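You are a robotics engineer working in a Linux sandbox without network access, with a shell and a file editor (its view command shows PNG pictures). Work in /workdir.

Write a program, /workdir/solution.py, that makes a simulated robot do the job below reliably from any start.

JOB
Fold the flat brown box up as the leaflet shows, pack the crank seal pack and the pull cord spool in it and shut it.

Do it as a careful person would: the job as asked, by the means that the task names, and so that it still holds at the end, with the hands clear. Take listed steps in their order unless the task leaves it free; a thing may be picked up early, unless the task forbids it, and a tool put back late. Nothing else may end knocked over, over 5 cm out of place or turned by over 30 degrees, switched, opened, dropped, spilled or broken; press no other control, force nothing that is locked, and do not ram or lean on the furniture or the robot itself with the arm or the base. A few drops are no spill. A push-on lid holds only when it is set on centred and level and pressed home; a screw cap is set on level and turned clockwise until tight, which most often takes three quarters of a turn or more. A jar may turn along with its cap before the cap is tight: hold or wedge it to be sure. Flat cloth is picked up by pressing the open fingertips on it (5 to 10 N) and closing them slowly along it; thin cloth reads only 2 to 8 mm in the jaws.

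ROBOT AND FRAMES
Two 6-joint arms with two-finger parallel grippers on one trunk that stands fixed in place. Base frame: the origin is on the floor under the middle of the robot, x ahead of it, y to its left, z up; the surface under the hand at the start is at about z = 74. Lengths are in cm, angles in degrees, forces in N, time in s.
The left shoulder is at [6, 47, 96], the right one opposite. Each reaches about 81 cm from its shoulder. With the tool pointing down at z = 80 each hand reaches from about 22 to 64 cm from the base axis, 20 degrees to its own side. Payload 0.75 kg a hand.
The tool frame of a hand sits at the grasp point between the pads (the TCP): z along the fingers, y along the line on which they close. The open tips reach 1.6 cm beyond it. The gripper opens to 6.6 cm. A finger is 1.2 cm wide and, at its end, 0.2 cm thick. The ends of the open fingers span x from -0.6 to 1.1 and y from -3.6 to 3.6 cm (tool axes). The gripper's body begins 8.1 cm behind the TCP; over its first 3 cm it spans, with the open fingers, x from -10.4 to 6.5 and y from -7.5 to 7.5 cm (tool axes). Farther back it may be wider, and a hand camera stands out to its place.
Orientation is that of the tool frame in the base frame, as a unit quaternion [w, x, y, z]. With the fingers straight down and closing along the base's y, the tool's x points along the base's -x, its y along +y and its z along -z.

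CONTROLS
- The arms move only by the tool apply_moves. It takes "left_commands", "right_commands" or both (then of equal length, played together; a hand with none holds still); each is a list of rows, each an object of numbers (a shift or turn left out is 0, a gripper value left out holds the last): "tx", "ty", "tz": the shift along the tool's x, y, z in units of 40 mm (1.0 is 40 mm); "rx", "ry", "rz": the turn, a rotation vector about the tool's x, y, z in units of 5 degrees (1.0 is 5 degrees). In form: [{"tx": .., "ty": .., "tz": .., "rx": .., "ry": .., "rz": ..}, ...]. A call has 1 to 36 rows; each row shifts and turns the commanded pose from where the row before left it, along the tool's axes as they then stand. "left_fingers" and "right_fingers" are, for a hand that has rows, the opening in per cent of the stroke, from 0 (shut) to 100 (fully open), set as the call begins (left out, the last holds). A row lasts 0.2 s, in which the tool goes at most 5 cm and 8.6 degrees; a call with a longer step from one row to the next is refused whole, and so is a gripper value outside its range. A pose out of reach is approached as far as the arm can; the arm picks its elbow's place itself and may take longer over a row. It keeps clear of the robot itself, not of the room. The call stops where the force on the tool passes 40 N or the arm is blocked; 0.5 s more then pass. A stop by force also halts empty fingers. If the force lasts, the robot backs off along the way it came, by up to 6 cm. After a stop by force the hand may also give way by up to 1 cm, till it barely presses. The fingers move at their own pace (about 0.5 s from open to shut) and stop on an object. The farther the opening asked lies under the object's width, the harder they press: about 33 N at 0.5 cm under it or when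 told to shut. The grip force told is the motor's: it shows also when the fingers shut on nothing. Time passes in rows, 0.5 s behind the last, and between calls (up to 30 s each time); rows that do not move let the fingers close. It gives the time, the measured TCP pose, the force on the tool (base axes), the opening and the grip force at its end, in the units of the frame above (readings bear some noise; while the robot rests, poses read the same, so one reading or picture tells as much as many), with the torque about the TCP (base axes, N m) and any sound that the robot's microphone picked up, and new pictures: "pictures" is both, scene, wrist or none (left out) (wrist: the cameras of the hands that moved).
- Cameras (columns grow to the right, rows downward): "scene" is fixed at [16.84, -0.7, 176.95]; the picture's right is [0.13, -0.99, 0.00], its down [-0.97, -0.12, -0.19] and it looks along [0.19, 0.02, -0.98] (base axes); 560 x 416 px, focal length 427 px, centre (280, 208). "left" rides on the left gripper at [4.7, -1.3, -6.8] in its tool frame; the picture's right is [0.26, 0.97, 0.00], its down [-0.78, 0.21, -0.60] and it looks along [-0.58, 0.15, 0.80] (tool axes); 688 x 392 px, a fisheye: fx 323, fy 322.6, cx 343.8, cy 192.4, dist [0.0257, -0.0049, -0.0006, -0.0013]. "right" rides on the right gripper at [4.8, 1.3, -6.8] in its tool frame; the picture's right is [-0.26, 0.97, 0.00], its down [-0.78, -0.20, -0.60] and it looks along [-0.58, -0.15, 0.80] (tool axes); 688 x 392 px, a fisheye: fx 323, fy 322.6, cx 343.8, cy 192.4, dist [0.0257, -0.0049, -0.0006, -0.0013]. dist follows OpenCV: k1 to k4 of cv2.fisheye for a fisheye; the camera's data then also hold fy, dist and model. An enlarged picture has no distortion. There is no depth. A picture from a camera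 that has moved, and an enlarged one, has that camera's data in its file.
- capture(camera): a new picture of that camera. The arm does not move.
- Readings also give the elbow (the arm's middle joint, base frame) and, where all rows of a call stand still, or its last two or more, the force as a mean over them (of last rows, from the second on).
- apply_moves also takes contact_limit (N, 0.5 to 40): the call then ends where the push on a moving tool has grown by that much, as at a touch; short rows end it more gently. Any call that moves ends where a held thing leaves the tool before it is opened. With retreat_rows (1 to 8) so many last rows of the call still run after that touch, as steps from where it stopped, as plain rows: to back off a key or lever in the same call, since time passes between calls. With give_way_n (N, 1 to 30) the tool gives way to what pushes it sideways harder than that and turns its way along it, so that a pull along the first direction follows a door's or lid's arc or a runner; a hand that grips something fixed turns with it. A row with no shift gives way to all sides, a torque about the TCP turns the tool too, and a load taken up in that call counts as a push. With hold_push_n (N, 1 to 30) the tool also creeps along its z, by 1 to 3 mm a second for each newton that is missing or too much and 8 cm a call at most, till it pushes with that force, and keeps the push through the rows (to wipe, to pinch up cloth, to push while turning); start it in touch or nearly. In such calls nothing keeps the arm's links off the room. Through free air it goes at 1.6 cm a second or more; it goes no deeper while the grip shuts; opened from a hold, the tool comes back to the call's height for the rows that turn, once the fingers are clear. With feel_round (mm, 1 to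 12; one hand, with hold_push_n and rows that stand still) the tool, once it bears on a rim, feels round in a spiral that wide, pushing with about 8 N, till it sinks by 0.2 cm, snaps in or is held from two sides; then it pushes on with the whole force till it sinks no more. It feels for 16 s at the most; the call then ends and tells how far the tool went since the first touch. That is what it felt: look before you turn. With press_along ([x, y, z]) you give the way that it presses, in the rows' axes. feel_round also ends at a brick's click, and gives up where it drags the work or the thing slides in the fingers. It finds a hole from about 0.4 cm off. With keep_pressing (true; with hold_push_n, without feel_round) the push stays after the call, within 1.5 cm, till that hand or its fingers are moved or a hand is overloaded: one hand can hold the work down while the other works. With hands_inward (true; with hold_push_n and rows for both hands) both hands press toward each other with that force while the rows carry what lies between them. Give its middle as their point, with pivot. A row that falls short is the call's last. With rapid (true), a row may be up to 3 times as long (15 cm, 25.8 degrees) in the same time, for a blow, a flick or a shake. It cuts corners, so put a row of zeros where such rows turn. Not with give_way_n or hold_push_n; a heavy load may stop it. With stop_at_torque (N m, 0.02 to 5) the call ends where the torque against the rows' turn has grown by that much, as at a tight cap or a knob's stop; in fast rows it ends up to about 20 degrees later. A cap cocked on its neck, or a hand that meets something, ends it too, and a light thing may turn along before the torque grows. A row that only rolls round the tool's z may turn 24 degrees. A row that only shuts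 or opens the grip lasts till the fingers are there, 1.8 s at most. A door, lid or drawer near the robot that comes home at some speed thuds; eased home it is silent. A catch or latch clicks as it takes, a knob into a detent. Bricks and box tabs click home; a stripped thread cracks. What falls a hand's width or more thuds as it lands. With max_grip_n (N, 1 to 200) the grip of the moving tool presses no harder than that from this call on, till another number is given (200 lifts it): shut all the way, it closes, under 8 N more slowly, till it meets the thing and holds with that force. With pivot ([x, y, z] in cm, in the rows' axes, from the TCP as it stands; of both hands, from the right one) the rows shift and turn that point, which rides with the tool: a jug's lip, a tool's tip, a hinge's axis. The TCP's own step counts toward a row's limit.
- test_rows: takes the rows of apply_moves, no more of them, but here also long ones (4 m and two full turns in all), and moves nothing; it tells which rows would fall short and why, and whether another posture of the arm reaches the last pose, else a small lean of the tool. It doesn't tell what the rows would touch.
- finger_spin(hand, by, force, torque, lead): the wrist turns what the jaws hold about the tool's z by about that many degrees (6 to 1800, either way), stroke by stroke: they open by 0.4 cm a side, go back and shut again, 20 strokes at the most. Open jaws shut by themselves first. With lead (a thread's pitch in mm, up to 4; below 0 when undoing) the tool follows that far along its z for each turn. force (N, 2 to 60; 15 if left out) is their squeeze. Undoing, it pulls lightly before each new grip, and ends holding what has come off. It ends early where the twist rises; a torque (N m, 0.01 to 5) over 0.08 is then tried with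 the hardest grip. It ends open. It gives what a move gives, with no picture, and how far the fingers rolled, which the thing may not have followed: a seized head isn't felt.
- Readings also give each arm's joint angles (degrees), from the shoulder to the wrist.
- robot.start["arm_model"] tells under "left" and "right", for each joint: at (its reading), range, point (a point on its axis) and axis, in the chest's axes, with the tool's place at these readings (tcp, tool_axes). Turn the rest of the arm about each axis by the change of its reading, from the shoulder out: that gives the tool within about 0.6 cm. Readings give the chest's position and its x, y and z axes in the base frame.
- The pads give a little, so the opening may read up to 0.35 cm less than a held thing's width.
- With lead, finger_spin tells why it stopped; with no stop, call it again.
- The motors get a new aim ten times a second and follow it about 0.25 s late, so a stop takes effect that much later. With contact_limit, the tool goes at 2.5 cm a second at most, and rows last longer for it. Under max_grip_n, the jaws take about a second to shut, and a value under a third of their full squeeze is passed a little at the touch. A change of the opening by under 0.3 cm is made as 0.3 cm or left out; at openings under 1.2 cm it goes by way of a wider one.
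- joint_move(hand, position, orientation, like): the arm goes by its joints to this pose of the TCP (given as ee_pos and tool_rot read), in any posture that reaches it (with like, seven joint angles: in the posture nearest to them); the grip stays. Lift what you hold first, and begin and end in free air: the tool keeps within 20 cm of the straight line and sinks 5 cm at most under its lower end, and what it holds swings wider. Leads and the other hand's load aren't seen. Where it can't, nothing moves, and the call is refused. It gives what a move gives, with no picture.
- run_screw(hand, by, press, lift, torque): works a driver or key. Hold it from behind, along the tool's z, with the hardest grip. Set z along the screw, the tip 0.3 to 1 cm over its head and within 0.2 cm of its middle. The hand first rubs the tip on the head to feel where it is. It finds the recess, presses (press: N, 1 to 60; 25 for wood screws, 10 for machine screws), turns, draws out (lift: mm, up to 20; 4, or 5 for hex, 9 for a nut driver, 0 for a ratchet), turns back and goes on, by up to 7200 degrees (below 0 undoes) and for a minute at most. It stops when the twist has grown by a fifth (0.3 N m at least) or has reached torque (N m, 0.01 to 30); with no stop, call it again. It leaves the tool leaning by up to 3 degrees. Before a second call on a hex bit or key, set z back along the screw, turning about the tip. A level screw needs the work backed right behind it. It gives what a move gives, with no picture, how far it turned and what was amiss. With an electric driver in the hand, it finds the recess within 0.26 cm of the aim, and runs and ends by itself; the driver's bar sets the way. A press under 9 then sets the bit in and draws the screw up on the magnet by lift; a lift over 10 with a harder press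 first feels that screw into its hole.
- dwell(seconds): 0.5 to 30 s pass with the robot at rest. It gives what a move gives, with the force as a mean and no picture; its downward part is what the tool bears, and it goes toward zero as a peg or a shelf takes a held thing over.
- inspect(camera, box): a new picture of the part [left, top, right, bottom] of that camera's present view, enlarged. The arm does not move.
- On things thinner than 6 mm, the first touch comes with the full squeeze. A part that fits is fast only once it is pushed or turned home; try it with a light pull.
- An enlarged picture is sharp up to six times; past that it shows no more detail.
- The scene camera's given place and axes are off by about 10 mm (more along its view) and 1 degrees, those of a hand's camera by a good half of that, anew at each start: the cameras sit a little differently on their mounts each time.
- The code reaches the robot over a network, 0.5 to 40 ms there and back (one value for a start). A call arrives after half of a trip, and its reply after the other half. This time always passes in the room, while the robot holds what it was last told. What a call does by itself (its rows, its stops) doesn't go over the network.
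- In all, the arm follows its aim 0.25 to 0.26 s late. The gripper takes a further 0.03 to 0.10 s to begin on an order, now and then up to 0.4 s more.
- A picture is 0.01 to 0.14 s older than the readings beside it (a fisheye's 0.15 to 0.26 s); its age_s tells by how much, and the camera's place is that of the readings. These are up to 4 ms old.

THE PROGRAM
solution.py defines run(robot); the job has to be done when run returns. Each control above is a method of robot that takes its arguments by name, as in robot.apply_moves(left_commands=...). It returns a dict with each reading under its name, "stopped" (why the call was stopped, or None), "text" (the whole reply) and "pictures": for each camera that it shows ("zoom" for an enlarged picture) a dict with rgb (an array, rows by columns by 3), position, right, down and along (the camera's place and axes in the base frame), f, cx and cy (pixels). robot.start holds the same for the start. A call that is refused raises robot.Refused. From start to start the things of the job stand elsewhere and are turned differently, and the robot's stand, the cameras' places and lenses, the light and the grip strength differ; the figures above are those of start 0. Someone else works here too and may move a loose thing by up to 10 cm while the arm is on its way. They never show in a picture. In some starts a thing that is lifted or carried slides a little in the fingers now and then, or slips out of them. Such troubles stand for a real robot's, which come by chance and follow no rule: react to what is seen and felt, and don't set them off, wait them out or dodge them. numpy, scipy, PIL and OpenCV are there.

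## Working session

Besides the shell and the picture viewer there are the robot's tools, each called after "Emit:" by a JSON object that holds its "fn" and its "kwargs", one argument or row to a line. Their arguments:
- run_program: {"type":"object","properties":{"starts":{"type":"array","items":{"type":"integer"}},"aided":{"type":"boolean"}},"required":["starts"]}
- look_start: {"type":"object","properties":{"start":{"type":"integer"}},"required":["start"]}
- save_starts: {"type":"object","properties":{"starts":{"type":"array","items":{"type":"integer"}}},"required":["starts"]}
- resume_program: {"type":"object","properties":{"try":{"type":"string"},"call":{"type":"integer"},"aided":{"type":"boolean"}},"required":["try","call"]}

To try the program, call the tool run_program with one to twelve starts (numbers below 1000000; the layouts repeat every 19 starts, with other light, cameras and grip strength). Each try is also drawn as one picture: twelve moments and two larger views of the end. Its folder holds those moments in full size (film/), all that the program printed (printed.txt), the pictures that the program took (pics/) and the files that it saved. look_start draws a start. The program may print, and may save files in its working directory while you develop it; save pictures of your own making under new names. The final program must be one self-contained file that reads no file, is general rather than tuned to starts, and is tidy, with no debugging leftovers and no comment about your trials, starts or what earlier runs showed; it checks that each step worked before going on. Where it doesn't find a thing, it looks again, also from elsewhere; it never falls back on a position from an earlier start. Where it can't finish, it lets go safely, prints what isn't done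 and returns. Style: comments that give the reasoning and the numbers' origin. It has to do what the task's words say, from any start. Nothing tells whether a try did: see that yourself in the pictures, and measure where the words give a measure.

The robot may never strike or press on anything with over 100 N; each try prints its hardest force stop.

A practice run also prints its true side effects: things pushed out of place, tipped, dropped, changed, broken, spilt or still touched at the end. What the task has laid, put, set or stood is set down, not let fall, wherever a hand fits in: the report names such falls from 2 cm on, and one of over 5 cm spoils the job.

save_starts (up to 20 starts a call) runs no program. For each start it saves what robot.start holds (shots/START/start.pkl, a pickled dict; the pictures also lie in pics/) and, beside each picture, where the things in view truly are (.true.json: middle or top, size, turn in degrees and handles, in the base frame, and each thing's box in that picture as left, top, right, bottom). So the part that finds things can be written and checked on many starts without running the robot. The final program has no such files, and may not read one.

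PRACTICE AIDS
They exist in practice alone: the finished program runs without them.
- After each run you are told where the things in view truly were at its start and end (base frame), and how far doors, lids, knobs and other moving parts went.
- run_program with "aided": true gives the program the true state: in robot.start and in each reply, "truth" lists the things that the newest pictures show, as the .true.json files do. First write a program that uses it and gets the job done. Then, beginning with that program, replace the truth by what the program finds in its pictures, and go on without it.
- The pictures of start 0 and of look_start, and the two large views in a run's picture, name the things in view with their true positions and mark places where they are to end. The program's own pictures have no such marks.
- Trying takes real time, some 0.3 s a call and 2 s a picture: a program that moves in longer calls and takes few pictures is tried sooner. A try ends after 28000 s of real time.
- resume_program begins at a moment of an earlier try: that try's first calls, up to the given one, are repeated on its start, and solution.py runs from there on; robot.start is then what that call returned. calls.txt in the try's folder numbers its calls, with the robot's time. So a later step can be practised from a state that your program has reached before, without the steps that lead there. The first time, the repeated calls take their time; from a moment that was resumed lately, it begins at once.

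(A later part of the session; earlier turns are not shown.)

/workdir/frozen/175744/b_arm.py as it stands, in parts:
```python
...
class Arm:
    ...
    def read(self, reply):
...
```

```bash
cd /workdir && cat src/j_eyes.py
```

```text
from i_plan import *  #dev


# ---------------------------------------------------------------- looking

# Points to look at when searching the table; each picture takes in some 25 cm round its point.
SEARCH_POINTS = ((36, 10), (34, -18), (50, -15), (34, 32), (48, 12), (34, -38))


class Eyes:
    """Keeps track of the box and the two things, and looks from elsewhere when they don't show."""

    def __init__(self, rig):
        self.rig, self.scene, self.room = rig, rig.scene, rig.room
        self.first = dict(rig.latest)

    def tour(self, *points):
        """Views of the table: by the fixed camera with the hands aside, then by the hands' cameras."""
        self.rig.clear_away()
        yield self.rig.views("scene")
        for x, y in (*points, *SEARCH_POINTS):
            hand = "left" if y > 8 else "right"
            self.rig.retire(OTHER[hand])
            if self.go_to_view((hand, q) for q in self.rig.viewpoints(hand, vec(x, y, TABLE), 32)):
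                yield self.rig.views("scene", hand)

    def go_to_view(self, options):
        """Take the first of some viewpoints (hand, motor angles) to which there is a way; returns its hand."""
        for hand, q in itertools.islice(options, 4):
            with contextlib.suppress(Trouble):
                self.rig.travel(hand, q)
                return hand

    def survey(self):
        """Find everything, and measure the arms' errors on the flat blank."""
        rig, room, shots = self.rig, self.room, []
        unmounted = [hand for hand in HANDS if not self.scene.learn_mount(self.first[hand])]
        room.leaflet = find_leaflet(rig.shots([self.first["scene"]]))
        for views in self.tour():
            shots += rig.shots(views)
            room.table, place = find_table(shots), find_blank(shots)
            if room.table and place is not None:
                self.scene.state[PLACE] = place
                if self.recognise(views, WIDE_REACHES):
                    break
        else:
            raise Trouble("the flat box is nowhere to be seen")
        seen = views + [view for hand in HANDS for view in self.calibrate(hand, hand in unmounted)]
        rig.clear_away()
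        seen += rig.views("scene")
        room.table = find_table(rig.shots(seen))
        leaflet = find_leaflet(rig.shots(seen[-1:]))
        room.leaflet = room.leaflet if leaflet is None else leaflet
        for name in CORNERS:
            self.find(name, seen[-1])

    def calibrate(self, hand, unmounted):
        """Five pictures of the blank, each from where it tells most, bring a hand's error under 2 mm."""
        self.rig.retire(OTHER[hand])
        targets = placed(self.scene.place[None], vec((0, -12, 0), (0, 3, 0), (0, 20, 0)))[0]
        options, good = self.promises([hand], targets), []
        for _ in range(8):
            known = np.linalg.inv(self.scene.cov)
            options.sort(key=lambda option: -np.linalg.slogdet(known + option[1])[1])
            if self.go_to_view(where for where, _ in options):
                views = self.rig.views(hand)
                unmounted = unmounted and not self.scene.learn_mount(views[0])
                good += views * self.recognise(views, WIDE_REACHES)
            options = options[1:]
            if len(good) == 5:
                break
        if len(good) < 3:
            raise Trouble(f"the {hand} hand's camera does not make out the box")
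        return good

    def promises(self, hands, targets):
        """Viewpoints (hand, motor angles) on these targets, each with the information that it should give."""
        found, state = [], self.scene.state
        for hand, target in itertools.product(hands, targets):
            for q in self.rig.viewpoints(hand, target):
                view = copy.copy(self.first[hand])
                view.q, picture = q, view.picture
                outline = silhouette(picture, view.box_pose(state), self.scene.angles)
                # Only what stands out against the table counts, and not what the black fingers hide.
                behind = picture.on_plane(outline[2], TABLE, view.world_pose(state))
                clear = ((outside_by(self.room.table, behind) < 0) & (self.room.leaflet_gaps(behind) > 0)
                         & (picture.sample(picture.light, outline[2]) > 110))
                found.append(((hand, q), self.scene.evidence(view, state, [part[clear] for part in outline], 0.5)[0]))
        return found

    def recognise(self, views, reaches=REACHES):
        """Bring the box's place and creases up to date; False if these pictures don't show it."""
        scene, known = self.scene, self.scene.cov.copy()
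        arms = {hand: arm_balls(arm, arm.q, arm.opening) for hand, arm in self.rig.arms.items()}
        backdrops = [self.room.backdrop(*shot, np.vstack([balls for hand, balls in arms.items() if hand != view.camera]))
                     for view, shot in zip(views, self.rig.shots(views))]
        # The box is sought as expected, then as moved by someone, at last with other creases too.
        for surprise in range(3):
            if surprise == 1:
                scene.unsettle(8, 25)
            if surprise == 2:
                scene.loosen(15, CREASES)
            state, cov, fitting = scene.fit(views, reaches, scene.search(views, backdrops, surprise > 0))
            misfit = scene.misfit(views, backdrops, state)
            dev_seen(self, views, state, cov, surprise, fitting, misfit)  #dev
            if fitting >= 25 and misfit < 20:
                scene.adopt(state)
                scene.cov = cov
                return True
        scene.cov = known
        return False

    def look(self, *hands):
        """Look at the box with the fixed camera and these hands'; True if all is where it was thought to be."""
        before, things = self.scene.place.copy(), dict(self.room.things)
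        self.scene.unsettle(0.35, 1)
        views = self.rig.views("scene", *hands)
        if not self.recognise(views):
            if not any(self.recognise(views) for views in self.tour(before[:2])):
                raise Trouble("the box cannot be made out")
            return False
        for name, old in things.items():
            new = self.spot(name, views[:1])
            # Things are moved by up to 10 cm; a likeness farther off is something else.
            if new is not None and apart(new, old, 10) > 1.5 and norm(new[:2] - old[:2]) < 12:
                self.room.things[name] = new
        if apart(self.scene.place, before) > 1.3:
            self.rig.let_go()
            return False
        return all(self.room.things[name] is old for name, old in things.items())

    def confirm(self, expected):
        """With the hands at work: Trouble if a crease is seen to be over 20 degrees short (crease: angle, spread)."""
        for crease, (angle, spread) in expected.items():
            self.scene.expect(crease, angle, spread)
        self.scene.unsettle(0.6, 1.5)
        self.recognise(self.rig.views("scene", *HANDS))
        for crease, (angle, _) in expected.items():
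            if self.scene.angles[crease] < angle - 20:
                raise Trouble(f"the {crease} has not gone where it should")

    def measure(self, creases, within):
        """Look at creases from up to three better viewpoints, till they are known to within so many degrees."""
        for _ in range(3):
            worst = max(creases, key=self.scene.doubt)
            if self.scene.doubt(worst) <= within:
                return
            self.rig.clear_away()
            target = placed(self.scene.place[None], panel_middle(self.scene.angles, worst)[None])[0]
            known, i = np.linalg.inv(self.scene.cov), INDEX[worst]
            options = sorted(self.promises(HANDS, target), key=lambda option: np.linalg.inv(known + option[1])[i, i])
            hand = self.go_to_view(where for where, _ in options)
            if hand:
                self.recognise(self.rig.views("scene", hand))

    def floor(self, place):
        """How far over the table a thing lies at this place: it may be on card."""
        p, R = on_table(self.scene.place)
        gaps = card_gaps((vec(*place[:2], TABLE + CARD)[None] - p) @ R, self.scene.angles)
        return CARD if min(gaps.values()) < 0.2 else 0.0

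    def spot(self, name, views):
        """Where these views show a thing, with its turn taken as near as can be to the last; or None."""
        old = self.room.things.get(name)
        found = find_thing(name, self.rig.shots(views), self.room.table, 0 if old is None else self.floor(old), old)
        dev_spotted(self, name, views, found)  #dev
        if found and found[1] > 0.45:
            place = found[0]
            if old is not None:
                place[2] = old[2] + (name == PACK) * ((place[2] - old[2] + 90) % 180 - 90)
            return place

    def find(self, name, *views):
        """Find a thing in these views, else all over the table."""
        points = [place[:2] for place in (self.room.things.get(name), self.scene.place) if place is not None]
        for attempt in itertools.chain([views] if views else [], self.tour(*points)):
            place = self.spot(name, attempt)
            if place is not None:
                self.room.things[name] = place
                return
        raise Trouble(f"the {name} is nowhere to be seen")
```

```bash
cd /workdir && cat > dev/pry.py <<'E'
import re,sys
key=sys.argv[1]
for d in sys.argv[2:]:
    L=open(d+'/log.txt').read().split('\n'); on=False; out=[]; rows=[]
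    for l in L:
        if l.startswith('STEP'): on=key in l
        if not on: continue
        m=re.match(r'#\d+ t\d+ n\d+ ([LR])\[(.*?)\] e\[(.*?)\] F\[(.*?)\] o(\S+)',l)
        if m:
            p,e,F=[list(map(float,m[i].split())) for i in(2,3,4)]
            if float(m[5])>6 and p[2]<1: rows.append('%s ez%.2f'%(list(map(int,F)),e[2]))
            if float(m[5])<1 and p[2]<.5 and not rows: rows.append('H%s%s'%(m[1],list(map(int,F))))
        if l.startswith('RESULT'):
            if not out: out.append(' '.join(rows[:3]).replace(', ',',')+' -> '+' '.join(l.split()[-2:]))
            else: out.append(l.split()[-1])
            rows=[]
    print(d[5:].replace('_start',':'),' | '.join(out))
E
python3 dev/pry.py "lift the front" runs/057_start* runs/058_start*; python3 dev/pry.py "lift the near" runs/057_start* runs/058_start*;  python3 dev/pry.py "lift the lid" runs/058_start*
```

```text
057:10 HL[7,-4,21] [-1,-3,10] ez-0.06 [-4,-16,8] ez-0.06 -> True 2.1
057:13 HL[8,-6,20] [1,-1,10] ez-0.06 [-3,-15,8] ez-0.08 -> True 2.2
057:15 HL[7,-8,18] [-4,-4,9] ez-0.01 [0,-11,12] ez-0.02 -> True 1.3
057:16 HL[2,-8,18] [3,0,11] ez-0.02 [-8,-15,10] ez-0.04 -> True 2.2
057:17 HL[6,-2,20] [-3,-3,7] ez-0.01 [-8,-22,10] ez-0.04 -> True 2.2
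057:18 HL[6,-5,21] [2,1,2] ez-0.00 [-3,-14,6] ez-0.05 -> True 1.8
057:4 HL[7,-10,19] [0,-1,9] ez0.03 [-7,-18,10] ez0.05 -> True 2.3
057:6 HL[5,-7,19] [1,0,11] ez0.04 [-4,-15,9] ez0.03 -> True 2.0
057:7 HL[9,-4,20] [-1,-3,7] ez-0.02 [-5,-21,11] ez-0.01 -> True 2.0
057:9 HL[9,-4,20] [0,-3,21] ez0.04 [-4,-17,10] ez0.04 -> True 2.1
058:0 HL[7,-7,20] [1,-2,10] ez-0.04 [-10,-17,8] ez-0.03 -> True 2.0
058:1 HL[6,-7,20] [2,0,6] ez-0.03 [-8,-17,9] ez-0.05 -> True 2.2
058:10 HL[7,-5,19] [2,-1,9] ez-0.01 [-7,-22,11] ez-0.05 -> True 2.0
058:11 HL[8,-7,21] [-1,-1,8] ez-0.01 [-6,-16,6] ez-0.01 -> True 2.2
058:12 HL[8,-5,23] [1,0,7] ez-0.07 [-4,-17,8] ez-0.05 -> True 2.2
058:14 HL[6,-7,22] [2,-1,12] ez-0.02 [-6,-19,0] ez0.08 -> True 2.1
058:16 HL[3,-9,22] [-1,-1,8] ez-0.03 [-7,-14,10] ez0.01 -> True 1.2
058:2 HL[7,-6,22] [1,1,7] ez-0.01 [-10,-22,13] ez-0.03 -> True 1.2
058:3 HL[7,-3,21] [-1,-3,10] ez-0.09 [-6,-21,7] ez-0.05 -> True 2.3
058:5 HL[5,-3,22] [1,-1,12] ez0.06 [-2,-18,0] ez0.19 -> True 2.2
058:7 HL[6,-5,18] [-1,-3,10] ez-0.01 [-3,-19,0] ez0.04 -> True 2.2
058:8 HL[5,-5,20] [0,-2,13] ez-0.01 [-3,-17,-3] ez0.25 -> True -0.0 | 0.1 | 2.2
057:10 HR[3,16,21] [-3,1,1] ez-0.30 [-18,2,1] ez0.05 -> True 13.5 | 30.9
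057:13 HR[2,2,28] [-2,2,9] ez0.01 [-16,5,17] ez-0.03 -> True 8.7 | 32.0
057:15 HL[5,-12,22] [1,-1,11] ez-0.07 [-23,-7,10] ez-0.07 -> True 10.9 | 32.3
057:16 HR[7,1,28] [0,6,9] ez0.04 [-15,2,16] ez0.03 -> True 5.2 | 11.9 | 31.4
057:17 HL[6,-10,20] [-5,-4,5] ez-0.06 [-17,-3,7] ez-0.09 -> True 14.7 | 31.4
057:18 HL[5,-9,22] [-3,-4,6] ez0.02 [-19,-5,10] ez-0.05 -> True 7.0 | 9.4 | 31.6
057:4 HL[6,-9,22] [0,-1,11] ez-0.02 [-21,-6,9] ez-0.04 -> True 11.5 | 32.4
057:6 HL[9,-11,21] [-5,-5,6] ez-0.01 [-21,-7,12] ez-0.07 -> True 11.0 | 30.9
057:7 HL[10,-10,19] [0,0,12] ez-0.07 [-22,-10,12] ez-0.05 -> True 11.6 | 31.4
057:9 HR[4,12,22] [2,-1,2] ez0.02 [-18,4,1] ez0.16 -> True 4.4 | 12.8 | 31.7
058:0 HR[8,16,21] [-10,10,17] ez0.02 [-18,3,-1] ez0.29 -> True 6.1 | 11.6 | 31.5
058:1 HL[4,-9,24] [-3,-2,11] ez0.01 [-16,-4,-2] ez0.07 -> True 10.5 | 6.7 | 13.4 | 32.3
058:10 HR[2,15,25] [-1,0,3] ez-0.20 [-19,3,1] ez0.16 -> True 12.0 | 31.9
058:11 HL[9,-16,23] [1,1,5] ez-0.00 [-18,-4,4] ez-0.02 -> True 11.1 | 33.0
058:12 HL[1,-2,29] [-1,-1,8] ez0.03 [-18,-4,3] ez0.03 -> True 4.4 | 11.5 | 30.6
058:14 [-9,-7,3] ez0.21 [-5,0,3] ez0.00 [0,1,5] ez0.00 -> True 14.1 | 32.2
058:16 HL[4,-9,20] [0,-1,11] ez-0.02 [-20,-5,-1] ez0.12 -> True 9.6 | 31.8
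058:2 [-9,-4,3] ez0.25 [2,-1,-1] ez0.48 [4,-4,21] ez0.04 -> True 9.3 | 33.2
058:3 HL[5,-12,22] [-2,-2,11] ez-0.05 [-17,-3,-1] ez0.12 -> True 11.0 | 32.0
058:5 HR[3,18,21] [-1,1,8] ez0.06 [-17,3,0] ez0.17 -> True 9.6 | 6.9 | 28.9
058:7 HL[11,-10,21] [1,1,14] ez-0.08 [-15,-2,-2] ez0.17 -> True 11.4 | 32.6
058:8 HR[9,16,22] [-5,6,9] ez0.04 [1,0,0] ez0.01 -> None 0.4 | 11.3 | 30.9
058:0 HR[7,5,21] [-2,2,12] ez0.04 [-2,18,-1] ez0.18 -> True 2.1
058:1 HR[8,9,23] [-2,2,10] ez0.01 [-5,17,15] ez0.00 -> True 2.0
058:10 HR[8,15,23] [1,0,4] ez-0.03 [4,16,17] ez-0.06 -> True 1.3
058:11 HR[6,7,22] [1,0,9] ez-0.04 [-7,19,8] ez-0.03 -> True 2.2
058:12 HR[4,9,19] [0,2,13] ez0.10 [-5,15,0] ez0.15 -> True 2.1
058:14 HR[9,12,23] [2,1,3] ez0.04 [-5,14,6] ez0.03 -> True 1.4
058:16 HR[2,0,23] [0,3,20] ez0.00 [-2,21,-1] ez0.25 -> True 1.7
058:2 HR[7,8,26] [0,1,10] ez0.07 [-11,20,15] ez0.00 -> True 2.2
058:3 HR[4,9,23] [0,2,11] ez0.10 [-8,14,9] ez0.08 -> True 2.1
058:5 
058:7 HR[6,12,23] [0,1,6] ez-0.08 [-8,18,14] ez-0.07 -> True 2.1
058:8 
```

```bash
cd /workdir && wc -l src/*.py src/head.txt
```

```text
   154 src/a_math.py
   200 src/b_arm.py
   160 src/c_cam.py
   175 src/d_card.py
    99 src/dev.py
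   137 src/e_find.py
   106 src/e_room.py
   208 src/e_scene.py
   290 src/f_rig.py
   315 src/g_acts.py
   132 src/h_steps.py
   163 src/i_plan.py
   181 src/j_eyes.py
   183 src/k_move.py
   160 src/l_job.py
     1 src/head.txt
  2664 total
```

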